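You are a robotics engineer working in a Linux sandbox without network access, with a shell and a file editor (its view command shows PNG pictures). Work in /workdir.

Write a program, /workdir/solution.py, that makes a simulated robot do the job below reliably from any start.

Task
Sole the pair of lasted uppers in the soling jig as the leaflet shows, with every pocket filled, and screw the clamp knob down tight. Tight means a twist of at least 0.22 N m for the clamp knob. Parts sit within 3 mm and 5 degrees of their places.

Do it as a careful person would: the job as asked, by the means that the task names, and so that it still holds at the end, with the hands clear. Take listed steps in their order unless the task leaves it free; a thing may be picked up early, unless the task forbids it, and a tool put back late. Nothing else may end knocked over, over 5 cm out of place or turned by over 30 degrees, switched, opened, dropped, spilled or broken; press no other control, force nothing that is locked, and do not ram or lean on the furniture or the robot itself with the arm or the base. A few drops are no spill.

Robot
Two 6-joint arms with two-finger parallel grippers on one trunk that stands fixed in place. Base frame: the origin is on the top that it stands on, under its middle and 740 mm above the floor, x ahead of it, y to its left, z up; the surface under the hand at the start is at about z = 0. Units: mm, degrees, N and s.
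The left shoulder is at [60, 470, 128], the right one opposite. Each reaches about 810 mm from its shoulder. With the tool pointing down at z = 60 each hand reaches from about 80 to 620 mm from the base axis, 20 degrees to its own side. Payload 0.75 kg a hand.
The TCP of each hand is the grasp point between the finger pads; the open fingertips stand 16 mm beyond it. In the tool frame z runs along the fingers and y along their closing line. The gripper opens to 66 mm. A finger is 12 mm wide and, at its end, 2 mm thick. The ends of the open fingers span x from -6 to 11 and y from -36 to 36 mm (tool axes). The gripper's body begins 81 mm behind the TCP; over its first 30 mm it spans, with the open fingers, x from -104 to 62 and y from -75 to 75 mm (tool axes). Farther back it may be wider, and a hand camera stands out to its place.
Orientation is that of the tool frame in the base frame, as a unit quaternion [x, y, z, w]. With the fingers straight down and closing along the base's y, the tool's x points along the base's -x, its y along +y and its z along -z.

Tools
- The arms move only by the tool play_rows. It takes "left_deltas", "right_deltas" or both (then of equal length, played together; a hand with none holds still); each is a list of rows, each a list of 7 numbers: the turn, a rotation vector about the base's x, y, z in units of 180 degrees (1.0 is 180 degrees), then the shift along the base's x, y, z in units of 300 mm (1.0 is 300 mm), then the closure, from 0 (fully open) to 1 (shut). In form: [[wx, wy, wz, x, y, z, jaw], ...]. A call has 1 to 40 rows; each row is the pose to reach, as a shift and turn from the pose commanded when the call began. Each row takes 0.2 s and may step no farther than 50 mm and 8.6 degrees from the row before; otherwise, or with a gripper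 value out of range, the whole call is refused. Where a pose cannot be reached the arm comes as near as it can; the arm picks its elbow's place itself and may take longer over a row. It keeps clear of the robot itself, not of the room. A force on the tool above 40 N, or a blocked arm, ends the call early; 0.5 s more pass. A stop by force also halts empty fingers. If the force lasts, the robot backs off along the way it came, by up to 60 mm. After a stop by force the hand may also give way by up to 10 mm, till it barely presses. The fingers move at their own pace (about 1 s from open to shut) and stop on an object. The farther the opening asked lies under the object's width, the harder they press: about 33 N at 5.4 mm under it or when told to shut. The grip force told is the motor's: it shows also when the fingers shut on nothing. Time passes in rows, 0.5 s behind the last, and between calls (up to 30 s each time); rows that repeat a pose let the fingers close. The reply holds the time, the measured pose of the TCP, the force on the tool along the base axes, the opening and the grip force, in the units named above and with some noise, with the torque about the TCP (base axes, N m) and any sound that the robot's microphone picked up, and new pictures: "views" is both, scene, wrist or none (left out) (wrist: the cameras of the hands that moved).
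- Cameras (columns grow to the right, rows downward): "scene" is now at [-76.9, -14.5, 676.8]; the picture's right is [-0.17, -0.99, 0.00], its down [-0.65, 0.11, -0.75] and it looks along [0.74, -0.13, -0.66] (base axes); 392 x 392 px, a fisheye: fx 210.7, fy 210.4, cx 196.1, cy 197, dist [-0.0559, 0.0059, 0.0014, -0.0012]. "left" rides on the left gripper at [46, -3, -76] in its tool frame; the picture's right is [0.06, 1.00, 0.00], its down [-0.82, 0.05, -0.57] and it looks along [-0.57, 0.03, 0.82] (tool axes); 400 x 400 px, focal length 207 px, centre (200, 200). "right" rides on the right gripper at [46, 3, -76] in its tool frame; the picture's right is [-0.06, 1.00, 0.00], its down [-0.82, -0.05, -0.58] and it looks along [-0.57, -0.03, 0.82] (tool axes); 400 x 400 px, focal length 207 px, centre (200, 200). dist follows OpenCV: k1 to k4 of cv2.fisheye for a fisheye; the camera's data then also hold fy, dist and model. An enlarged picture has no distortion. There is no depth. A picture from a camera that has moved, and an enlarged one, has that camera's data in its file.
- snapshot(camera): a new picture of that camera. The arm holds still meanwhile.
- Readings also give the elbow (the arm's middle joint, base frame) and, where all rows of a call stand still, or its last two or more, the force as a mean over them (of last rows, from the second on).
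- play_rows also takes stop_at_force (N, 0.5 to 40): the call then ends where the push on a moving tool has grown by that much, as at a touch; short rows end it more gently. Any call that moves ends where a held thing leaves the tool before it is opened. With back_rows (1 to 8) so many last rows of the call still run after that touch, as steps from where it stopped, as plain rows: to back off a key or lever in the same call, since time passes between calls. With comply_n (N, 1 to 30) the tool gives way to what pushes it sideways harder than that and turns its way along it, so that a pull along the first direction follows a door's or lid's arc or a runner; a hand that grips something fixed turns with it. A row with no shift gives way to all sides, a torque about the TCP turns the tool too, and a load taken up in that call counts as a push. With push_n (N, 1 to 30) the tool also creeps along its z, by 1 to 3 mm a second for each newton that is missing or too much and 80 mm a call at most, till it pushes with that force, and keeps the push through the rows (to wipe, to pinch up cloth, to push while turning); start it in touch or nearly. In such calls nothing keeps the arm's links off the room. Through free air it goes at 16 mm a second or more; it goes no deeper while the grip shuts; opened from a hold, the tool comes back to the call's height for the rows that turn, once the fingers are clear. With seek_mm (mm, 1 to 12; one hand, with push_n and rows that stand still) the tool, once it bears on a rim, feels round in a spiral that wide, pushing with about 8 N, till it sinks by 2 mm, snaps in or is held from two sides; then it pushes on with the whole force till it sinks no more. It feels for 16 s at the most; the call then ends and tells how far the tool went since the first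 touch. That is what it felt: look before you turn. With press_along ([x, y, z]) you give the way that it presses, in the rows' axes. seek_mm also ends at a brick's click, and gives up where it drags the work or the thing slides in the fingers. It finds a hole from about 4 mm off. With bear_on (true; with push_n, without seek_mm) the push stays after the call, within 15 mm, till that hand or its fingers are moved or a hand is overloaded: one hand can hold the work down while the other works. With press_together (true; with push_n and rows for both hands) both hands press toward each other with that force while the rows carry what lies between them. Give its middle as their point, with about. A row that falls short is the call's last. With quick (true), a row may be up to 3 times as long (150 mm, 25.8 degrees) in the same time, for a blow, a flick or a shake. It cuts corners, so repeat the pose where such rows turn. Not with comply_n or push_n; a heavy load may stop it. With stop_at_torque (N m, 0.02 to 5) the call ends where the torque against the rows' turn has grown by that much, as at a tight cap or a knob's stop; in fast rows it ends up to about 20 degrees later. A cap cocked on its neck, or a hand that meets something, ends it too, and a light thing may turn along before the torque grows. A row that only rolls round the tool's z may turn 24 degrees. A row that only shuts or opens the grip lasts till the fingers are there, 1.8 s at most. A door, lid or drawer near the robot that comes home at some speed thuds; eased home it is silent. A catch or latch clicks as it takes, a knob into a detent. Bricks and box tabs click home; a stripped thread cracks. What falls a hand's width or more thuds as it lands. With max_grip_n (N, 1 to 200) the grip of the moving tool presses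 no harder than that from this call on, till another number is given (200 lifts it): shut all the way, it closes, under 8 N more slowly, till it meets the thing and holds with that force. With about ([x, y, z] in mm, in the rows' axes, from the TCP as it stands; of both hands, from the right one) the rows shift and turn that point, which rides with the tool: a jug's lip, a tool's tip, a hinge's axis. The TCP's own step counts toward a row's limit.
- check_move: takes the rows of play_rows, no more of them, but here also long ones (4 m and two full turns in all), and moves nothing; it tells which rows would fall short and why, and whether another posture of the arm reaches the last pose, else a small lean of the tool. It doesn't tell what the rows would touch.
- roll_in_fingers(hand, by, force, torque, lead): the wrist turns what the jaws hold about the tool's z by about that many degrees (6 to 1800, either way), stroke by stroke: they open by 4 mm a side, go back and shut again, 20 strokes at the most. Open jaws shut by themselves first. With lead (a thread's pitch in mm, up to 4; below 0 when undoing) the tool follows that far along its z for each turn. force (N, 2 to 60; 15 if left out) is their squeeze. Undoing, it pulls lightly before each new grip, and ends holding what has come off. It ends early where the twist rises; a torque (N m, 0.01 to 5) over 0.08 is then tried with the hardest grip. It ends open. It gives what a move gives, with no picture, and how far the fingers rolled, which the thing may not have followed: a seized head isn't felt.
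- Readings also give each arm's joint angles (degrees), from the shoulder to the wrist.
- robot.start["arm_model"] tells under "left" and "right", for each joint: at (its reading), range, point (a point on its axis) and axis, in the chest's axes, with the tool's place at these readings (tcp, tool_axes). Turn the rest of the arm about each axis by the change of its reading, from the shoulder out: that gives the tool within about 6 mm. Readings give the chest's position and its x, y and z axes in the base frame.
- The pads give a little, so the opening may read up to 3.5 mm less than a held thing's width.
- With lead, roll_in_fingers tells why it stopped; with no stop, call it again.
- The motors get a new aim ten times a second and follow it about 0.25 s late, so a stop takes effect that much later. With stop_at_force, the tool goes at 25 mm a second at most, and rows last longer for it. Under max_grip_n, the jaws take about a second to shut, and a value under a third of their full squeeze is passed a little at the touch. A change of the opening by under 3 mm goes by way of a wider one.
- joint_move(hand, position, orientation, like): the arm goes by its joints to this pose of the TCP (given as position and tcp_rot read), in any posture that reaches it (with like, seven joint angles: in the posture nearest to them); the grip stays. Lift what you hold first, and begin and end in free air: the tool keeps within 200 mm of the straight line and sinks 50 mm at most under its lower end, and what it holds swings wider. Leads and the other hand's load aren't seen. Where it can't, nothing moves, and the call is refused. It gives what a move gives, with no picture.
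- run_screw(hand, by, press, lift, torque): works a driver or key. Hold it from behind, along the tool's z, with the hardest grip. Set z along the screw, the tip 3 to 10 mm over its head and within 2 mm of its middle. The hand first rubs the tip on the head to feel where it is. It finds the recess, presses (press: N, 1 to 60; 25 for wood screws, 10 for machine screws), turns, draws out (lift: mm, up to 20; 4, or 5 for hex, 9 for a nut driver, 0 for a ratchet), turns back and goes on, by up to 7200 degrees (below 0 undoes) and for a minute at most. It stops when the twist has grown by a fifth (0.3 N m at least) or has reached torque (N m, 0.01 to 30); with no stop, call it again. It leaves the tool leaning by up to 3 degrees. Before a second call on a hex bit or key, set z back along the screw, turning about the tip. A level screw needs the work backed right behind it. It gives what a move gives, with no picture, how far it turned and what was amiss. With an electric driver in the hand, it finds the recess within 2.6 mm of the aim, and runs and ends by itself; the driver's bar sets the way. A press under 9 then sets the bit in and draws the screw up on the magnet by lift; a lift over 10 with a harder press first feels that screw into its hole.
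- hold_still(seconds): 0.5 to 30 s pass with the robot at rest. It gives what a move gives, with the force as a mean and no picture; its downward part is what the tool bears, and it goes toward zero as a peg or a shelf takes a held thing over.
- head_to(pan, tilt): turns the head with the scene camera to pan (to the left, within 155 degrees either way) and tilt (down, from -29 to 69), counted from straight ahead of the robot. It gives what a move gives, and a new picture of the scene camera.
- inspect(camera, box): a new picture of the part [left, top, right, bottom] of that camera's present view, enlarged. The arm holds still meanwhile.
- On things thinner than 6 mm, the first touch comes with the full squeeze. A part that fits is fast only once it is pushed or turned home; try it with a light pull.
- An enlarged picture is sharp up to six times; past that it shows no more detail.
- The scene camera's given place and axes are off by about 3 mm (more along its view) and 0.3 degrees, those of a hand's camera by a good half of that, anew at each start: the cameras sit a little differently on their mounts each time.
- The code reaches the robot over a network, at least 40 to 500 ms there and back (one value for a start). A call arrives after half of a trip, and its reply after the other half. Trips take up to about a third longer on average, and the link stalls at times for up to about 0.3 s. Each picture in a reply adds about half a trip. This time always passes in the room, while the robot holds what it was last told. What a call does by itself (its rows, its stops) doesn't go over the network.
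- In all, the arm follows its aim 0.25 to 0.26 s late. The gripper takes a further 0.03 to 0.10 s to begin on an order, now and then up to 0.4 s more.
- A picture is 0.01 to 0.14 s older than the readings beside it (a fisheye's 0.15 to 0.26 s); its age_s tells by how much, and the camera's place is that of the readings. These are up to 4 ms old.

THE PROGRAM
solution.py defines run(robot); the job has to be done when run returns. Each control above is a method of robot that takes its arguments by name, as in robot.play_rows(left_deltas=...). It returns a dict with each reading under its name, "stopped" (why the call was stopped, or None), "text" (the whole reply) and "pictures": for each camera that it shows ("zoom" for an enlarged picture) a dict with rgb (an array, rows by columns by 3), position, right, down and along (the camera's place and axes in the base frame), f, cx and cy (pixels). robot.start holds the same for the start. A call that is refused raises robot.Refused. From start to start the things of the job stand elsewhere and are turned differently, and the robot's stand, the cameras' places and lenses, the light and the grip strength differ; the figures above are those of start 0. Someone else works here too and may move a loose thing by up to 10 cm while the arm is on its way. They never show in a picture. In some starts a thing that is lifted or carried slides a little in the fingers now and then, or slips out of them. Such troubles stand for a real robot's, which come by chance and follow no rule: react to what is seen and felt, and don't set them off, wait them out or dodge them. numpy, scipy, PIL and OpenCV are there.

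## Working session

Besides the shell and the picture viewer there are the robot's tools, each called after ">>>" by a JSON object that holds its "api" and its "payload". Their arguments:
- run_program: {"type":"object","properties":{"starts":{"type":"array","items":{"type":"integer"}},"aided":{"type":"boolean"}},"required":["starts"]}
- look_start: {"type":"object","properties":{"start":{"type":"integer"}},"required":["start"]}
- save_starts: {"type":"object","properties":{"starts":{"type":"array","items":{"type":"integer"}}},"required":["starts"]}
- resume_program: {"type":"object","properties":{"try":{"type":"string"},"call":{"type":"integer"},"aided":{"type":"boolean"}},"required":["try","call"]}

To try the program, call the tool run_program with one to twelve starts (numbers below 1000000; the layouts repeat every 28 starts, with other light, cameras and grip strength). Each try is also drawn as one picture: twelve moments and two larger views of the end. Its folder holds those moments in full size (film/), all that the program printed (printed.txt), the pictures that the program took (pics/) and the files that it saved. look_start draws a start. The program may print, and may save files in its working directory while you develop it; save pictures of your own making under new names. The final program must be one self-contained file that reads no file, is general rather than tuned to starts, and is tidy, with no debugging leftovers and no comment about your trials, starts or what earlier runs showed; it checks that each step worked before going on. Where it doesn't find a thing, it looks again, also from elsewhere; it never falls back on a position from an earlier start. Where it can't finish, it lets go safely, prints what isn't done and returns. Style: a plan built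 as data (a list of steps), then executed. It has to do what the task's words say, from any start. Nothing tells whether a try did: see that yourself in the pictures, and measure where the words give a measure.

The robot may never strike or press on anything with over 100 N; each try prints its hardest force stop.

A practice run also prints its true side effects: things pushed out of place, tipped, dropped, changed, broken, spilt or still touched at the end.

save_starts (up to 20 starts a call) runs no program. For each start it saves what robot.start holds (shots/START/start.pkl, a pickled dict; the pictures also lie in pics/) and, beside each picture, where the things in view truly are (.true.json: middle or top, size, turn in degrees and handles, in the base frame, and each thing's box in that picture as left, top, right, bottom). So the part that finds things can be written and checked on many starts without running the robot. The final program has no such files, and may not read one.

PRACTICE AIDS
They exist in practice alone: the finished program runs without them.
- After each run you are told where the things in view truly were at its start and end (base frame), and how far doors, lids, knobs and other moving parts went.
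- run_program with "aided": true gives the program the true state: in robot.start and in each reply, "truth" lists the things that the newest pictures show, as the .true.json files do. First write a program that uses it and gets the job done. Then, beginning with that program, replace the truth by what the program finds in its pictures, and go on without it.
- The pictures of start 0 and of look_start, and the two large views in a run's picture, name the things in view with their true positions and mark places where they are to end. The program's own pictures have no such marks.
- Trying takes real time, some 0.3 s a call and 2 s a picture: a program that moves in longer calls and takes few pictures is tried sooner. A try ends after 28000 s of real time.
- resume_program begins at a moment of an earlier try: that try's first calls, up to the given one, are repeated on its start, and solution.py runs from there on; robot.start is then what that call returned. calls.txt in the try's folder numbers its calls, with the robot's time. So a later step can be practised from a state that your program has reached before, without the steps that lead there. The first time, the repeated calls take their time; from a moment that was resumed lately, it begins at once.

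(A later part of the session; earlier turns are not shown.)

```bash
cd /workdir && cat t_dev.py; echo ------; cat m_st.py; echo ------; cat m_tilt.py; echo -----; cat S.py; echo -----; cat L.py; echo ----; cat m_c.py
```

```text
import pickle, time, traceback, copy, builtins
_OUT = []
def print(*a, **k):
    _OUT.append(' '.join(map(str, a)))
np.set_printoptions(precision=2, suppress=True, linewidth=200)
LOG, STATE, _look, _run, _tiles = [], dict(step='prep', n=0), Scene.look, run, Scene.tiles
def _draw(fit, view, text):
    im = cv2.resize(np.clip(view.rgb[..., ::-1], 0, 255).astype(np.uint8), None, fx=1.5, fy=1.5, interpolation=cv2.INTER_CUBIC)
    for e, (f, w) in zip(fit.edges, fit.picks):
        for u, k in zip(e.pixels, w):
            cv2.circle(im, tuple(np.round(((u + .5) * 1.5 - .5) * 16).astype(int)), 14, (0, 255, 0) if k > .4 else (0, 0, 255), -1, cv2.LINE_AA, 4)
    cv2.putText(im, text, (3, 14), 0, .5, (0, 255, 255))
    return im
def look(self, arm, view, focus, *a, **k):
    fit = _look(self, arm, view, focus, *a, **k); STATE['n'] += 1; n = STATE['n']
    txt = ' '.join(f'{t.name[-11:]}:{fit.score[t]:.2f}/{fit.count[t]:.0f}' for t in focus)
    d = untwist(inv(arm.pose()) @ arm.pose(fit.values))
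    if VERBOSE: print(f'  L{n} {txt} sur {fit.surprise:.1f} arm {d[:3].round(1)} own {(fit.values[focus[0].name] - self.belief[focus[0].name]).round(1)}')
    cv2.imwrite(f'L{n:03d}.jpg', _draw(fit, view, f'{n} {STATE["step"]} {txt}'))
    LOG.append(dict(n=n, step=STATE['step'], view={**view.__dict__, 'rgb': view.rgb.astype(np.uint8)}, cam=arm.camera(fit.values), tool=arm.pose(fit.values), gap=arm.gap, side=arm.side, joints=arm.joints,
                    focus=[t.name for t in focus], things={t.name: (t.kind.name, t.pose(fit.values)) for t in self.things()}))
    return fit
def tiles(self):
    v = _tiles(self); LOG.append(dict(n=-1, tiles=[{**t.__dict__, 'rgb': t.rgb.astype(np.uint8)} for t in v])); return v
Scene.look, Scene.tiles = look, tiles
def _wrap(cls, name, after):
    old = getattr(cls, name)
    def new(self, *a, **k):
        r = old(self, *a, **k); after(self, r, *a, **k); return r
    setattr(cls, name, new)
_wrap(Arm, 'set_gap', lambda s, r, g: print(f'  gap {g:.1f} -> {s.gap} {s.grip}N z {s.pose()[2,3]:.1f} F {s.force}'))
_wrap(Job, 'choose', lambda s, r, step, *a: print(f'  choice {r[0].name} {r[0].pose()[:2,3].round()} {r[1].arm.side} cost {r[1].cost:.1f} w {r[1].grasp.width:.0f} lean {np.degrees(np.arccos(min(1,-r[1].grasp.tool[2,2]))):.0f}', 'RELAY' if r[2] is not None else ''))
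def _known(s, r, views, *a):
    print('  found: missing', [p.name for p in s.missing()], 'raised', [(p.name, *p.middle().round().tolist()) for p in s.loose() if p.known and p.middle()[2] > 1])
    if len(views) == 1: STATE['n'] += 1; cv2.imwrite(f'L{STATE["n"]:03d}.jpg', views[0].rgb[..., ::-1].astype(np.uint8)); LOG.append(dict(n=-2, view={**views[0].__dict__, 'rgb': views[0].rgb.astype(np.uint8)}, cam=a[0](views[0], s.belief))); print(f'  L{STATE["n"]} search')
_wrap(Scene, 'find_parts', _known)
_wrap(Job, 'examine', lambda s, r, p: print('  examined', p.name, p.middle().round(1), round(yaw_of(p.pose())), 'tilt', round(tilt_of(p.pose()), 1), s.belief.deviation(p.name)))
class Counting:
    def __init__(s, r): s.r, s.start, s.Refused, s.calls, s.clock = r, r.start, r.Refused, 0, 0
    def __getattr__(s, name):
        def f(**k):
            rep = getattr(s.r, name)(**k); s.calls += 1; s.clock = rep.get('clock', s.clock)
            for key in rep:
                if 'sound' in key or 'hear' in key: print('  SOUND', rep[key])
            if rep.get('stopped'): print('  STOP', name, rep['stopped'])
            if name == 'play_rows' and 'short' in rep['text']: print('  SHORT', [l for l in rep['text'].split('\n') if 'short' in l])
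            return rep
        return f
STOP, TOURS, RESUME, MOVES, VERBOSE = None, (), None, False, True
def _go(s, r, goal, step=25.0, **k):
    if MOVES and step <= 8: print('    go', step, (s.pose()[:3, 3] - goal[:3, 3]).round(1), untwist(s.pose() @ inv(goal))[3:].round(1))
_wrap(Arm, 'go', _go)
def dump(job):
    nm = lambda p: None if p is None else getattr(p, 'name', None) or p.side
    return dict(belief=job.belief.__dict__, calls=job.robot.calls, placed={k: v.name for k, v in job.placed.items()},
                arms=[{k: v for k, v in a.__dict__.items() if k not in ('robot', 'belief', 'reply')} for a in job.arms],
                things={t.name: {**{k: v for k, v in t.__dict__.items() if k not in ('belief', 'kind')}, 'parent': nm(t.parent)} for t in [job.scene.jig, job.scene.leaflet] + job.scene.parts})
def restore(robot, d):
    init = Arm.__init__
    def fake(self, robot, side, belief): self.__dict__.update(d['arms'][side == 'right']); self.robot, self.belief = robot, belief
    Arm.__init__ = fake; job = Job(robot); Arm.__init__ = init
    job.belief.__dict__.update(d['belief']); T = {t.name: t for t in [job.scene.jig, job.scene.leaflet] + job.scene.parts}; T.update({a.side: a for a in job.arms})
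    for n, v in d['things'].items(): T[n].__dict__.update(v); T[n].parent = T.get(v['parent'])
    job.placed = {k: T[v] for k, v in d['placed'].items()}
    return job
def tour(job, step):
    part = job.placed[step.name]; STATE['step'] = 'tour ' + step.name; ground = job.scene.ground()
    for side in ('left', 'right'):
        arm = job.arms[side == 'right']; sign = SIDES[side]; arm.closure = 0.0; n = 0
        c = carry(job.scene.jig.pose(), [-10, 50 * sign, part.pose()[2, 3] + part.kind.height / 2])
        for yaw, lean, bearing, dist in ((0, 5, 0, 200), (90, 10, -90, 200), (-90, 25, -90, 210), (170, 10, -30, 200), (-140, 30, -40, 220), (40, 35, -50, 210), (-40, 20, -40, 190), (130, 25, -60, 220)):
            R = turn('z', sign * bearing) @ turn('y', -lean) @ turn('z', sign * (yaw - bearing)) @ DOWN
            for extra in (0, 30, 60):
                T = shift(*(c - (dist + extra) * carry(R, [-0.12, 0, 0.99]) - carry(R, arm.mount()[:3, 3]))) @ R
                if arm.slack(arm.solve(T)) < 0 or ground.room(carry(shift(z=-10) @ T, hand_points(FULL_GAP))) < 11: continue
                try: job.travel(arm, T); job.observe(arm, [job.scene.jig], least=0.0)
                except Trouble as e: print(e)
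                break
def _step(name):
    old = getattr(Job, name)
    def new(self, step):
        STATE['step'] = step.name; print(f'== {step.name} call {self.robot.calls} t {self.robot.clock:.0f}')
        if step.name == STOP: raise SystemExit
        r = old(self, step)
        if step.name in TOURS: tour(self, step)
        return r
    setattr(Job, name, new)
for _n in {s.action for s in PLAN} - {'clear_hands'}: _step(_n)
def run(robot):
    robot = Counting(robot); t0 = time.time()
    try:
        if RESUME:
            d = pickle.loads(__import__('base64').b64decode(RESUME)); robot.calls = d['calls']; job = restore(robot, d)
            if 'EXPERIMENT' in globals(): EXPERIMENT(job)
            else:
                for step in PLAN:
                    if step.name not in job.placed and not job.carry_out(step): break
                job.clear_hands()
        else: _run(robot)
    except SystemExit: pass
    except Exception: print('CRASH', traceback.format_exc())
    print('END calls', robot.calls, 't', robot.clock, 'real', round(time.time() - t0))
    pickle.dump(LOG, open('log.pkl', 'wb')); open('out.txt', 'w').write('\n'.join(_OUT) + '\n')
    builtins.print('\n'.join(l[-300:] for l in _OUT if not l.startswith((' ', '==')))[-700:])
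------
import glob,re,sys,numpy as np
np.set_printoptions(precision=2,suppress=True,linewidth=200)
R={}
for f in sorted(glob.glob(f'runs/{sys.argv[1]}*/out.txt')):
    for blk in open(f).read().split('== ')[1:]:
        name=blk.split(' call')[0]; kind=name.split()[-1]
        if kind not in('pad','shank','light') or '   miss' not in blk: continue
        L=blk.split('\n'); i=max(k for k,l in enumerate(L) if l.startswith('  gap 0.0'))
        if 'own' not in L[i+1]: continue
        z=float(re.search(r' z ([-\d.]+)',L[i]).group(1)); g=float(re.search(r'([\d.]+)N',L[i]).group(1))
        own=np.array(re.search(r'own \[(.*)\]',L[i+1]).group(1).split(),float)
        ms=[(np.array(re.search(r'\[(.*?)\]',l).group(1).split(),float),float(l.split('proud')[1].split()[0]),float(l.split('stop')[1].split()[0])) for l in L if l.startswith('   miss')]
        t=[float(l.split()[1]) for l in L if l.startswith('   touch')]
        if not ms: continue
        R.setdefault(kind,[]).append([z,g,*own[:3],*ms[0][0][:2],ms[0][1],ms[0][2],len(ms),*ms[-1][0][:2],t[0] if t else np.nan])
        if kind=='pad' and len(sys.argv)>2: print(f[9:17],name[:12],np.array(R[kind][-1]))
print('z grip own(x y z) miss0(x y) proud stop n last(x y) touch')
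for k,v in R.items(): v=np.array(v); print(k,len(v),np.nanmean(v,0),'\n    sd',np.nanstd(v,0))
------
exec(open('m_ref.py').read())
import re
def shape_of(r,inner):
    body=bevelled(circle(r),10,1.0); s=Shape(0.3).piece(body,look_of(*ORANGE)).solid(body); s.piece(body,tint_of(*ORANGE),weight=0.5)
    if inner: s.line(at_height(circle(r-0.6),9.7),DARK,True,inner)
    return s
def test(l,shape,tilts=(-45,-30,-15,0,15,30,45)):
    view=l['view'] if isinstance(l['view'],View) else mkview(l['view']); name=l['focus'][0]; P=l['things'][name][1]; back=inv(l['cam']); tool=l['tool']
    pivot=pose(carry(P,[0,0,6.5]),tool[:3,:3]); out=[]
    covers=[(view,FINGERS[s],back@tool@shift(y=s*l['gap']/2),False) for s in (-1,1)]
    for t in tilts:
        def lay(x): return [(view,shape,back@pivot@twist([x[0],x[1],x[2],0,t+x[3],0])@inv(pivot)@P,True)]+covers
        f=Fit(lay,np.zeros(4),prior(1.5,0.7,1.5,5),(4,2)); out.append((f.merit,t+f.x[3],*f.x[:3]))
    return np.array(out)
if __name__=='__main__':
  for inner in (0,0.7):
    sh=shape_of(8.83,inner); print('inner',inner)
    for run,ns in (('028_start15',(78,79,82)),('028_start10',(80,81,84,87,90,93,96))):
        L=looks(run)
        for n in ns: o=test(L[n],sh); print(run,n,o[:,0].round(2),o[o[:,0].argmax()].round(1))
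-----
import sys,glob,re
# S.py run: one line per step
for f in sorted(glob.glob(f'/workdir/runs/{sys.argv[1]}*/out.txt')):
    print(f.split('/')[-2]); cur=''; last=0
    for l in open(f):
        l=l.rstrip()
        if l.startswith('=='):
            if cur and (len(sys.argv)<3 or re.search(sys.argv[2],cur)): print(cur)
            cur=re.sub(r' call (\d+) t .*',r' c\1',l[3:]).replace('left','L').replace('right','R')
        elif 'choice' in l: cur+=' '+re.sub(r'.*\] (.)\w+ cost (\S+) w (\d+) lean (\d+)',r'\1 \2 w\3 l\4',l)
        elif l.startswith('   miss'): cur+=' |'+re.sub(r'\s+',' ',l[8:l.index('proud')+10])
        elif l.startswith('   rests'): cur+=' R'+re.sub(r'\s+',' ',l[9:])
        elif l.startswith('   touch'): cur+=' T'+l.split()[1]
        elif l.startswith('  L'): m=re.match(r'  L(\d+)',l); last=m.group(1)
        elif not l.startswith(('  gap','   tw','   stroke','  STOP','   stop','  found: missing [] raised []')): cur+=f' !!L{last} '+l[-90:]
    print(cur)
-----
import sys,glob,subprocess
# L.py run n n n ... [cols]: sheet of look pictures
import cv2,numpy as np
d=glob.glob(f'/workdir/runs/{sys.argv[1]}*')[0]; ns=[]
for a in sys.argv[2:]:
    ns+=list(range(int(a.split('-')[0]),int(a.split('-')[-1])+1))
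ims=[cv2.imread(f'{d}/L{n:03d}.jpg') for n in ns]; ims=[i for i in ims if i is not None]; cols=3 if len(ims)<=6 else 4
S=600 if cols==3 else 450; ims=[cv2.resize(i,(S,S),interpolation=cv2.INTER_AREA) for i in ims]
cols=min(cols,len(ims))
while len(ims)%cols: ims.append(np.zeros_like(ims[0]))
cv2.imwrite('/tmp/m.png',np.vstack([np.hstack(ims[i:i+cols]) for i in range(0,len(ims),cols)]))
----
exec(open('m_ref.py').read())
# m_c.py half run n n n run n n : crops round the first thing in focus
half=float(sys.argv[1]); ims=[]
for a in sys.argv[2:]:
    if '_' in a: L=looks(a); continue
    for n in range(int(a.split('-')[0]),int(a.split('-')[-1])+1):
        l=L[n]; ims.append(crop(l,l['focus'][0],half=half,out=450))
sheet(ims,4)
```

```bash
cd /workdir && python m_st.py 028 1 | cut -c1-150; cat m_ref.py
```

```text
start10/ left heel pa [25.7 20.3 -1.  -0.1  1.1 -0.1 -0.5  2.   1.3  3.  -1.5  0.3  5.6]
start11/ left heel pa [21.1 32.9 -0.9  0.1  0.9 -2.2 -0.3  2.6  4.6  3.   0.6 -0.3 -0.1]
start11/ left outer p [22.1 32.7 -1.8 -0.   1.3 -0.9 -0.9  4.6  4.4  3.   1.3 -0.4 -0.6]
start11/ left inner p [22.3 33.4 -2.2  0.2 -0.2 -3.  -0.9  4.4  2.9  2.   0.5 -0.8  0.5]
start11/ right heel p [22.8 33.  -0.6  0.1  1.3  0.   0.2 -0.4  4.6  1.   0.   0.2 -0.8]
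start11/ right outer  [22.1 32.7 -0.9 -0.2  0.6  1.2  0.6  1.1  5.2  1.   1.2  0.6 -1.4]
start11/ right inner  [22.6 33.3 -0.7 -0.3  0.7  0.8  0.6 -0.8  4.1  1.   0.8  0.6 -1.7]
start13/ left heel pa [21.9 32.9  0.7  0.2  2.   0.  -0.8  0.3  2.7  1.   0.  -0.8 -0.8]
start13/ left outer p [20.9 33.3 -1.4  0.4  1.1  1.3 -0.3 -1.4  5.1  1.   1.3 -0.3  1.4]
start13/ left inner p [21.9 33.1 -0.4  0.1  1.   0.7 -0.3  0.2  3.2  1.   0.7 -0.3  1.6]
start13/ right heel p [20.5 33.2 -2.  -0.2  2.2 -1.5  1.8  3.1  2.8  3.   0.5  0.2 -0.1]
start13/ right outer  [22.5 32.6 -0.7  0.   0.9  0.6  0.7 -1.2  4.2  1.   0.6  0.7 -1.6]
start13/ right inner  [20.8 33.  -1.7 -0.1 -1.1 -1.5  2.2  2.7  5.3  2.   0.3 -0.3 -0.9]
start14/ left heel pa [21.5 31.  -0.7  0.1  0.5 -0.1  0.2  1.6  4.8  1.  -0.1  0.2 -0.2]
start14/ left outer p [22.9 31.4 -0.7 -0.1 -0.9  1.5  0.1 -0.8  6.4  1.   1.5  0.1 -1.3]
start14/ left inner p [20.6 30.7 -1.8 -0.1  0.8 -0.2 -0.2  0.5  4.9  1.  -0.2 -0.2 -0.2]
start14/ right heel p [21.1 30.9 -0.1 -0.2  0.6  0.1  0.3 -0.1  4.8  1.   0.1  0.3 -1.1]
start14/ right outer  [24.1 31.3 -1.  -0.3  0.8  0.5 -0.5 -1.2  3.   1.   0.5 -0.5 -1.7]
start14/ right inner  [21.5 31.2 -0.4 -0.3 -0.7 -0.7  0.2 -0.   5.6  1.  -0.7  0.2 -1.3]
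start15/ left heel pa [22.1 25.8 -0.4  0.1  0.7  0.6  0.9 -0.6  4.4  1.   0.6  0.9 -1. ]
start15/ left outer p [21.7 25.4  0.4  0.   1.4 -1.1 -0.5  1.4  4.3  1.  -1.1 -0.5  6.1]
start16/ left heel pa [22.2 33.4 -0.1  0.5  0.1  1.3 -0.5 -1.3  5.9  1.   1.3 -0.5 -2.3]
start16/ left outer p [21.  32.7 -1.7  0.3  0.8  1.6  0.1 -1.6  5.4  1.   1.6  0.1 -2.3]
start16/ left inner p [22.2 32.8  0.3  0.3  1.6  1.4 -0.5 -0.   2.3  1.   1.4 -0.5 -1.5]
start16/ right heel p [23.  33.   0.1  0.2  0.8 -0.2 -0.  -0.6  4.5  1.  -0.2 -0.  -1.6]
start16/ right outer  [23.3 33.2 -1.3  0.3  0.5 -2.6 -0.7  4.8  3.8  2.   0.7  0.  -1.7]
start16/ right inner  [21.3 32.9 -0.2  0.1  0.9 -0.4  0.1 -0.2  4.3  1.  -0.4  0.1 -1. ]
start2/o left heel pa [23.6 29.   2.2  0.1  0.7  1.8  1.1 -1.2  3.6  1.   1.8  1.1 -2.1]
start2/o left outer p [22.  28.9 -0.4  0.2  1.4  1.1 -0.4 -1.7  4.1  1.   1.1 -0.4 -2.2]
start2/o left inner p [21.  29.2  0.4  0.1  0.9  0.  -0.6 -0.   5.2  1.   0.  -0.6 -1.2]
start2/o right heel p [21.  28.9 -0.7 -0.1  1.4  0.4  0.5 -0.9  3.3  1.   0.4  0.5 -1.4]
start2/o right outer  [22.2 28.5 -0.1 -0.   0.4  1.   0.5 -2.2  4.9  1.   1.   0.5 -2.8]
start2/o right inner  [21.5 28.7  0.5  0.1  1.2 -0.  -0.5 -1.2  3.9  1.  -0.  -0.5 -2.3]
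start3/o left heel pa [20.2 33.3 -1.   0.2  0.6  1.3 -0.6 -0.6  5.3  1.   1.3 -0.6 -1.1]
start3/o left outer p [21.8 33.3 -1.5  0.4  0.5  1.8 -0.2 -2.   4.9  1.   1.8 -0.2 -2.2]
start3/o left inner p [22.7 33.   0.6  0.3  1.6  2.1 -0.5  0.4  1.6  3.   1.4 -0.1 -0.6]
start3/o right heel p [24.2 33.  -0.5 -0.2  0.1  3.  -1.3 -1.3  4.8  2.   0.6 -0.2 -1.5]
start3/o right outer  [22.8 33.  -1.2 -0.   0.9  1.4  0.  -1.3  4.   1.   1.4  0.  -2. ]
start3/o right inner  [22.7 32.5  0.1  0.3  0.5  0.6  0.4  0.1  3.6  1.   0.6  0.4 -0.1]
start4/o left heel pa [24.8 32.8 -0.8  0.2  1.1  0.7  0.4 -0.8  0.5  1.   0.7  0.4 -1.4]
start4/o left outer p [21.2 32.9  1.1  0.1  1.8  1.8  0.7 -1.4  4.5  1.   1.8  0.7 -2.1]
start4/o left inner p [23.9 33.1  0.3 -0.4  2.5  1.2  0.8 -1.6  2.2  1.   1.2  0.8 -2.6]
start4/o right heel p [23.4 32.7  1.3  0.   0.4  2.5  0.6 -1.3  5.   2.   1.7  0.6 -1.2]
start4/o right outer  [22.2 32.7  0.3  0.2  1.4  0.9  0.2 -1.4  4.   1.   0.9  0.2 -2. ]
start4/o right inner  [24.5 33.4 -0.   0.1  1.5  3.1 -0.  -1.2  2.   2.   0.7  0.1 -1.9]
start6/o left heel pa [24.1 29.5  0.9  0.5  1.6  1.1 -0.4 -0.7  2.3  1.   1.1 -0.4 -1.3]
start6/o left outer p [21.7 30.2  1.2  0.6  2.3  2.  -0.4 -0.2  1.7  1.   2.  -0.4 -1.2]
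start6/o left inner p [22.3 30.   1.   0.5  1.6  1.3 -1.1  0.2  2.4  1.   1.3 -1.1 -0.6]
start6/o right heel p [20.9 30.2 -1.1 -0.1  2.2  0.6  0.1  0.9  2.7  1.   0.6  0.1 -1.1]
start6/o right outer  [23.9 29.5 -1.6  0.1  0.7  0.4  0.6 -1.1  2.9  1.   0.4  0.6 -1.4]
start6/o right inner  [20.8 29.7  0.3 -0.1  0.5 -0.6 -0.2  0.7  5.2  1.  -0.6 -0.2 -1.1]
start8/o left heel pa [20.3 32.4 -1.3  0.1  0.8  0.8  0.2 -0.2  5.3  1.   0.8  0.2 -0.5]
start8/o left outer p [24.6 32.8 -0.8  0.1  0.9  0.8 -1.  -0.9  2.   1.   0.8 -1.  -1. ]
start8/o left inner p [21.4 32.9 -1.   0.2  1.4  0.2 -0.9  2.1  3.3  3.   1.  -0.5 -0.5]
start8/o right heel p [19.8 33.3 -0.1  0.1  0.5 -0.2 -0.4 -1.1  6.2  1.  -0.2 -0.4 -1.7]
start8/o right outer  [21.7 33.4  0.3  0.1  0.9  0.7  0.1  1.3  4.9  1.   0.7  0.1  4.1]
start8/o right inner  [20.7 33.3  0.4 -0.1  0.9 -0.2  0.3 -1.1  4.9  1.  -0.2  0.3 -1.9]
z grip own(x y z) miss0(x y) proud stop n last(x y) touch
shank 23 [22.63 30.37  0.16  0.05  0.57  0.3   0.02  0.33  4.51  1.35  0.13  0.62 -1.4 ] 
    sd [0.98 3.97 1.05 0.11 0.47 0.87 1.39 2.19 0.98 0.7  0.7  0.5  0.55]
light 22 [23.73 30.34 -0.12  0.05  0.6   0.06  0.84  0.35  4.12  1.18  0.17  0.78 -1.07] 
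    sd [1.79 4.06 1.23 0.11 0.92 1.17 0.84 2.12 1.56 0.39 0.67 0.48 0.78]
pad 57 [22.17 31.55 -0.39  0.08  0.93  0.5  -0.02 -0.01  3.96  1.32  0.66 -0.02 -0.86] 
    sd [1.29 2.44 0.93 0.22 0.7  1.22 0.67 1.63 1.31 0.65 0.75 0.49 1.69]
exec(open('dev.py').read())
def collect(runs,want,pred):
    """looks in which a thing whose kind name contains want lies still"""
    out=[]
    for r in runs:
        for n,l in looks(r).items():
            for name,(k,T) in l['things'].items():
                if want in k and pred(l,name,T):
                    C=inv(l['cam'])@T; u=l['v'].pixels(carry(C,[KIND[k].middle]))[0]
                    if 0<C[2,3]<300 and np.all(np.abs(u-l['v'].size/2)<170): out.append((l,name,k,T))
    return out
def mkobs(l,name,k,T,key,Tn,spread):
    v=l['v']; J=l['things']['jig'][1]; side=l['side']; M=inv(l['cam'])@l['tool']
    others=[(KIND[kk],TT) for nn,(kk,TT) in l['things'].items() if nn not in (name,'jig','leaflet') and norm(TT[:2,3]-T[:2,3])<140]
    def layout(x,S):
        B=inv(l['cam']@twist(x[:6])); out=[(v,s,B@Tn@twist(x[6:12]),True) for s in S[key]] if isinstance(S.get(key),list) else [(v,S[n],B@Tn@twist(x[6:12]),True) for n in S if n.startswith(key)]
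        out+=[(v,s,B@J,True) for s in JIG.shapes]+[(v,s,B@TT,False) for kk,TT in others for s in kk.shapes]
        return out+[(v,FINGERS[s],M@shift(y=s*l['gap']/2),False) for s in(-1,1)]
    return dict(x=np.zeros(12),info=prior([.7,.7,.7,.15,.15,.15],spread),layout=layout,l=l)
def show(obs,idx):
    sheet([cv2.resize(drawfit(O(obs[i]),obs[i]['l']['v'],1.5),(450,450),interpolation=cv2.INTER_AREA) for i in idx],4)
def level(T,z): return flat(T[0,3],T[1,3],z,yaw_of(T))
```

```bash
cd /workdir && ls runs | tr '\n' ' ' | cut -c1-3000; echo; awk '/== left heel pad/,/== left outer pad/' runs/028_start15/out.txt | head -60 | cut -c1-170
```

```text
002_start1 003_start0 004_start0 005_start0 006_start0 007_start0 007_start12 007_start5 008_start0 008_start5 009_start0 009_start5 010_start12 010_start5 011_start0 011_start5 012_start0 012_start10 012_start11 012_start13 012_start14 012_start17 012_start3 012_start5 013_start0 014_start0 014_start17 014_start5 015_start0 016_start0 016_start17 016_start5 017_start0 017_start11 017_start17 017_start5 018_start0 018_start11 018_start17 018_start5 019_start0 020_start0 020_start5 021_start1 021_start10 021_start12 021_start2 021_start3 021_start4 021_start6 021_start7 021_start8 021_start9 022_start2 023_start10 023_start12 023_start15 023_start16 023_start18 023_start2 023_start8 023_start9 024_start1 024_start10 024_start11 024_start13 024_start14 024_start15 024_start16 024_start2 024_start3 024_start4 024_start6 024_start8 025_start13 026_start10 026_start13 026_start2 027_start10 028_start1 028_start10 028_start11 028_start13 028_start14 028_start15 028_start16 028_start2 028_start3 028_start4 028_start6 028_start8 

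== left heel pad call 178 t 366
  choice cushion pad 10 [291. 225.] left cost 4.2 w 18 lean 0 
  L69 hion pad 10:0.85/40 sur 0.9 arm [-0.1  0.1 -0.3] own [-0.5 -0.9 -0.  -0.  -0.   1. ]
  L70 hion pad 10:0.89/56 sur 0.9 arm [-0.1 -0.  -0.3] own [ 0.1 -0.1 -0.  -0.  -0.   0.3]
  gap 0.0 -> 16.6 25.8N z 22.1 F [ 2.29 -1.06  5.49]
  L71 hion pad 10:0.76/60 t midsole 2:0.85/214 sur 5.0 arm [ 1.1 -0.9  0.1] own [-0.4  0.1  0.7  0.  -0.   0. ]
  L72 hion pad 10:0.62/60 t midsole 2:0.70/201 sur 3.1 arm [ 0.4 -0.3  0. ] own [-0.2  0.   0.5 -0.   0.   0. ]
  L73 hion pad 10:0.62/60 t midsole 2:0.70/201 sur 3.1 arm [ 0.4 -0.3  0. ] own [-0.2  0.   0.5 -0.   0.   0. ]
  L74 hion pad 10:0.62/60 t midsole 2:0.70/201 sur 3.1 arm [ 0.4 -0.3  0. ] own [-0.2  0.   0.5 -0.   0.   0. ]
  L75 hion pad 10:0.79/32 t midsole 2:0.50/185 sur 2.4 arm [-0.1 -0.2 -0.1] own [ 0. -0. -0. -0.  0.  0.]
   miss [ 0.6  0.9  3.8 -0.2  0.3  0.2] proud -0.6 stop 4.4 [-2.9  4.1  7.2]
  gap 22.9 -> 23.1 1.5N z 48.5 F [-1.93  2.14  6.54]
  gap 1.0 -> 0.0 20.7N z 60.9 F [ 1.47 -2.02 -5.78]
   touch -1.0 [-3.1  2.4  4.7]
== left outer pad call 197 t 403
```

```bash
cd /workdir && grep -l "    go " runs/*/out.txt | tr '\n' ' '; echo; head -c 1200 runs/028_start15/calls.txt; ls runs/028_start15 | grep -v "^L" ; cat dev.py | head -80
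```

```text
1 2.5 s joint_move
2 4.8 s joint_move
3 6.0 s head_to
4 6.2 s inspect
5 6.3 s inspect
6 6.4 s inspect
7 6.6 s inspect
8 6.8 s inspect
9 6.9 s inspect
10 31.3 s play_rows
11 31.4 s snapshot
12 35.0 s play_rows
13 35.1 s snapshot
14 38.7 s play_rows
15 38.8 s snapshot
16 45.0 s play_rows
17 45.1 s snapshot
18 50.3 s play_rows
19 50.4 s snapshot
20 56.1 s play_rows
21 61.2 s play_rows
22 61.3 s snapshot
23 65.5 s play_rows
24 65.6 s snapshot
25 71.1 s play_rows
26 71.2 s snapshot
27 74.7 s play_rows
28 74.8 s snapshot
29 81.0 s play_rows
30 81.1 s snapshot
31 86.5 s play_rows
32 91.0 s play_rows
33 91.1 s snapshot
34 92.5 s play_rows
35 92.7 s snapshot
36 94.3 s play_rows
37 95.1 s play_rows
38 96.6 s play_rows
39 98.0 s play_rows
40 99.6 s play_rows
41 99.7 s snapshot
42 101.1 s play_rows
43 101.2 s snapshot
44 106.7 s play_rows
45 106.8 s snapshot
46 108.0 s play_rows
47 109.6 s play_rows
48 109.8 s snapshot
49 115.8 s play_rows
50 119.9 s play_rows
51 120.0 s snapshot
52 121.4 s play_rows
53 121.5 s snapshot
54 123.1 s play_rows
55 124.6 s play_rows
56 126.0 s play_rows
57 127.7 s play_rows
58 127.8 s snapshot
59 129.4 s play_rows
60 129.5 s snapshot
61 135.0 s play_rows
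62 135.1 scalls.txt
film
film.png
log.pkl
out.txt
pics
printed.txt
solution.py
import pickle,glob,json,sys,time
for f in sorted(glob.glob('/workdir/src/*.py')):
    exec(compile(open(f).read(),f,'exec'))
np.set_printoptions(precision=2,suppress=True,linewidth=200)
def draw(view,items,scale=2):
    im=cv2.resize(np.clip(view.rgb[...,::-1],0,255).astype(np.uint8),None,fx=scale,fy=scale,interpolation=cv2.INTER_CUBIC)
    for px,col in items:
        for u in px: cv2.circle(im,tuple(np.round(((u+.5)*scale-.5)*16).astype(int)),14,col,-1,cv2.LINE_AA,4)
    return im
def sheet(ims,cols,path='/tmp/m.png'):
    S=max(max(i.shape[:2]) for i in ims); o=[]
    for i in ims:
        c=np.zeros((S,S,3),np.uint8); c[:i.shape[0],:i.shape[1]]=i; o.append(c)
    while len(o)%cols: o.append(np.zeros((S,S,3),np.uint8))
    cv2.imwrite(path,np.vstack([np.hstack(o[i:i+cols]) for i in range(0,len(o),cols)]))
def reading(l,h): return pose(l[h+'_position'],Rotation.from_quat(l[h+'_tcp_rot']).as_matrix())
def drawfit(fit,view,scale=2):
    it=[]
    for e,(f,w) in zip(fit.edges,fit.picks):
        if e.view is view and len(e): it+=[(e.pixels[w>0.4],(0,255,0)),(e.pixels[w<=0.4],(0,0,255))]
    return draw(view,it,scale)
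def bundle(build,th,th0,ths,obs,reaches=(4,3,2,2),verbose=True,spacing=3.0):
    """build(th)->dict name->Shape. obs: dicts with x, info, layout(x,shapes)."""
    th=np.array(th,float); n=len(th); Pth=np.diag(1/np.square(ths))
    for reach in reaches:
        S=build(th); names={id(s):k for k,s in S.items()}
        dS=[build(th+0.01*e) for e in np.eye(n)]
        D={k:np.stack([(d[k].points-S[k].points)/0.01 for d in dS],2) for k in S}
        data=[]
        for o in obs:
            lo=lambda x:o['layout'](x,S); lay=lo(o['x']); E=edges_in(lay,spacing); tr=[l for l in lay if l[3]]
            Jx=np.einsum('nk,nkj->nj',np.vstack([e.normals for e in E]),linearise(lo,o['x'],E)); Jt=[]
            for e,(v,s,T,_) in zip(E,tr):
                if not len(e): continue
                e.scan(reach+1)
                G=np.stack([(e.offsets(T,e.points+0.01*a)-e.offsets(T))/0.01 for a in np.eye(3)],1)
                if id(s) in names:
                    d=D[names[id(s)]]; dP=d[e.first]*(1-e.share[...,None])+d[e.second]*e.share[...,None]; Jt.append(np.einsum('nk,nkj->nj',G,dP))
                else: Jt.append(np.zeros((len(e),n)))
            E=[e for e in E if len(e)]
            if not E: continue
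            data.append(dict(o=o,E=E,Jx=Jx,Jt=np.vstack(Jt),dx=np.zeros(len(o['x'])),cuts=np.cumsum([len(e) for e in E])[:-1],tw=np.concatenate([e.weights for e in E])))
        dt=np.zeros(n)
        for spread in np.geomspace(reach*0.6,max(0.7,reach*0.2),5):
            H=Pth.copy(); g=-Pth@(th-th0); 
            for d in data:
                off=d['Jx']@d['dx']+d['Jt']@dt
                pk=[e.choose(a,spread) for e,a in zip(d['E'],np.split(off,d['cuts']))]
                f,w=(np.concatenate(c) for c in zip(*pk)); d['res']=f-off; d['w']=w; w=w*d['tw']; o=d['o']
                o['edges'],o['picks']=d['E'],pk
                A=(d['Jx'].T*w)@d['Jx']+o['info']; B=(d['Jx'].T*w)@d['Jt']; a=(d['Jx'].T*w)@f-o['info']@o['x']
                d['Ai']=np.linalg.inv(A); d['B']=B; d['a']=a
                H+=(d['Jt'].T*w)@d['Jt']-B.T@d['Ai']@B; g+=(d['Jt'].T*w)@f-B.T@d['Ai']@a
            dt=np.linalg.solve(H,g)
            for d in data: d['dx']=d['Ai']@(d['a']-d['B']@dt)
        th=th+dt
        for d in data: d['o']['x']=d['o']['x']+d['dx']; d['o']['score']=d['w'].mean()
        r=np.concatenate([d['res'] for d in data]); w=np.concatenate([d['w'] for d in data])
        if verbose: print('reach',reach,'rms',np.sqrt((w*r*r).sum()/w.sum()).round(3),'score',w.mean().round(3),'step',np.abs(dt).max().round(2),flush=True)
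    return th,np.sqrt(np.diag(np.linalg.inv(H)))
class O:
    def __init__(s,o): s.edges,s.picks=o['edges'],o['picks']
def partviews(name=None):
    out=[]
    for d in pickle.load(open('/workdir/partviews.pkl','rb')):
        if name and name not in d['t']['name']: continue
        v=View.__new__(View); v.__dict__=dict(d['view']); v.rgb=v.rgb.astype(np.float32); d['v']=v
        d['P']=flat(*d['t']['centre'][:2],0,d['t']['yaw']); out.append(d)
    return out
def rectify(v,C,z,L=180,W=80,k=6):
    X,Y=np.meshgrid((np.arange(L*k)+.5)/k-L/2,W/2-(np.arange(W*k)+.5)/k)
    px=v.pixels(carry(C,np.c_[X.ravel(),Y.ravel(),np.full(X.size,z)])).reshape(*X.shape,2).astype(np.float32)
    im=np.clip(cv2.remap(v.rgb,px,None,cv2.INTER_CUBIC)[...,::-1],0,255).astype(np.uint8).copy()
    for x in range(-(L//20)*10,L//2+1,10):
        for y in range(-(W//20)*10,W//2+1,10): cv2.circle(im,(int((x+L/2)*k),int((W/2-y)*k)),3 if x==0 or y==0 else 1,(0,255,255),-1)
    return im
def mkview(d):
    v=View.__new__(View); v.__dict__=dict(d); v.rgb=v.rgb.astype(np.float32); return v
def looks(run):
    L=pickle.load(open(glob.glob(f'/workdir/runs/{run}*/log.pkl')[0],'rb')); out={}
```

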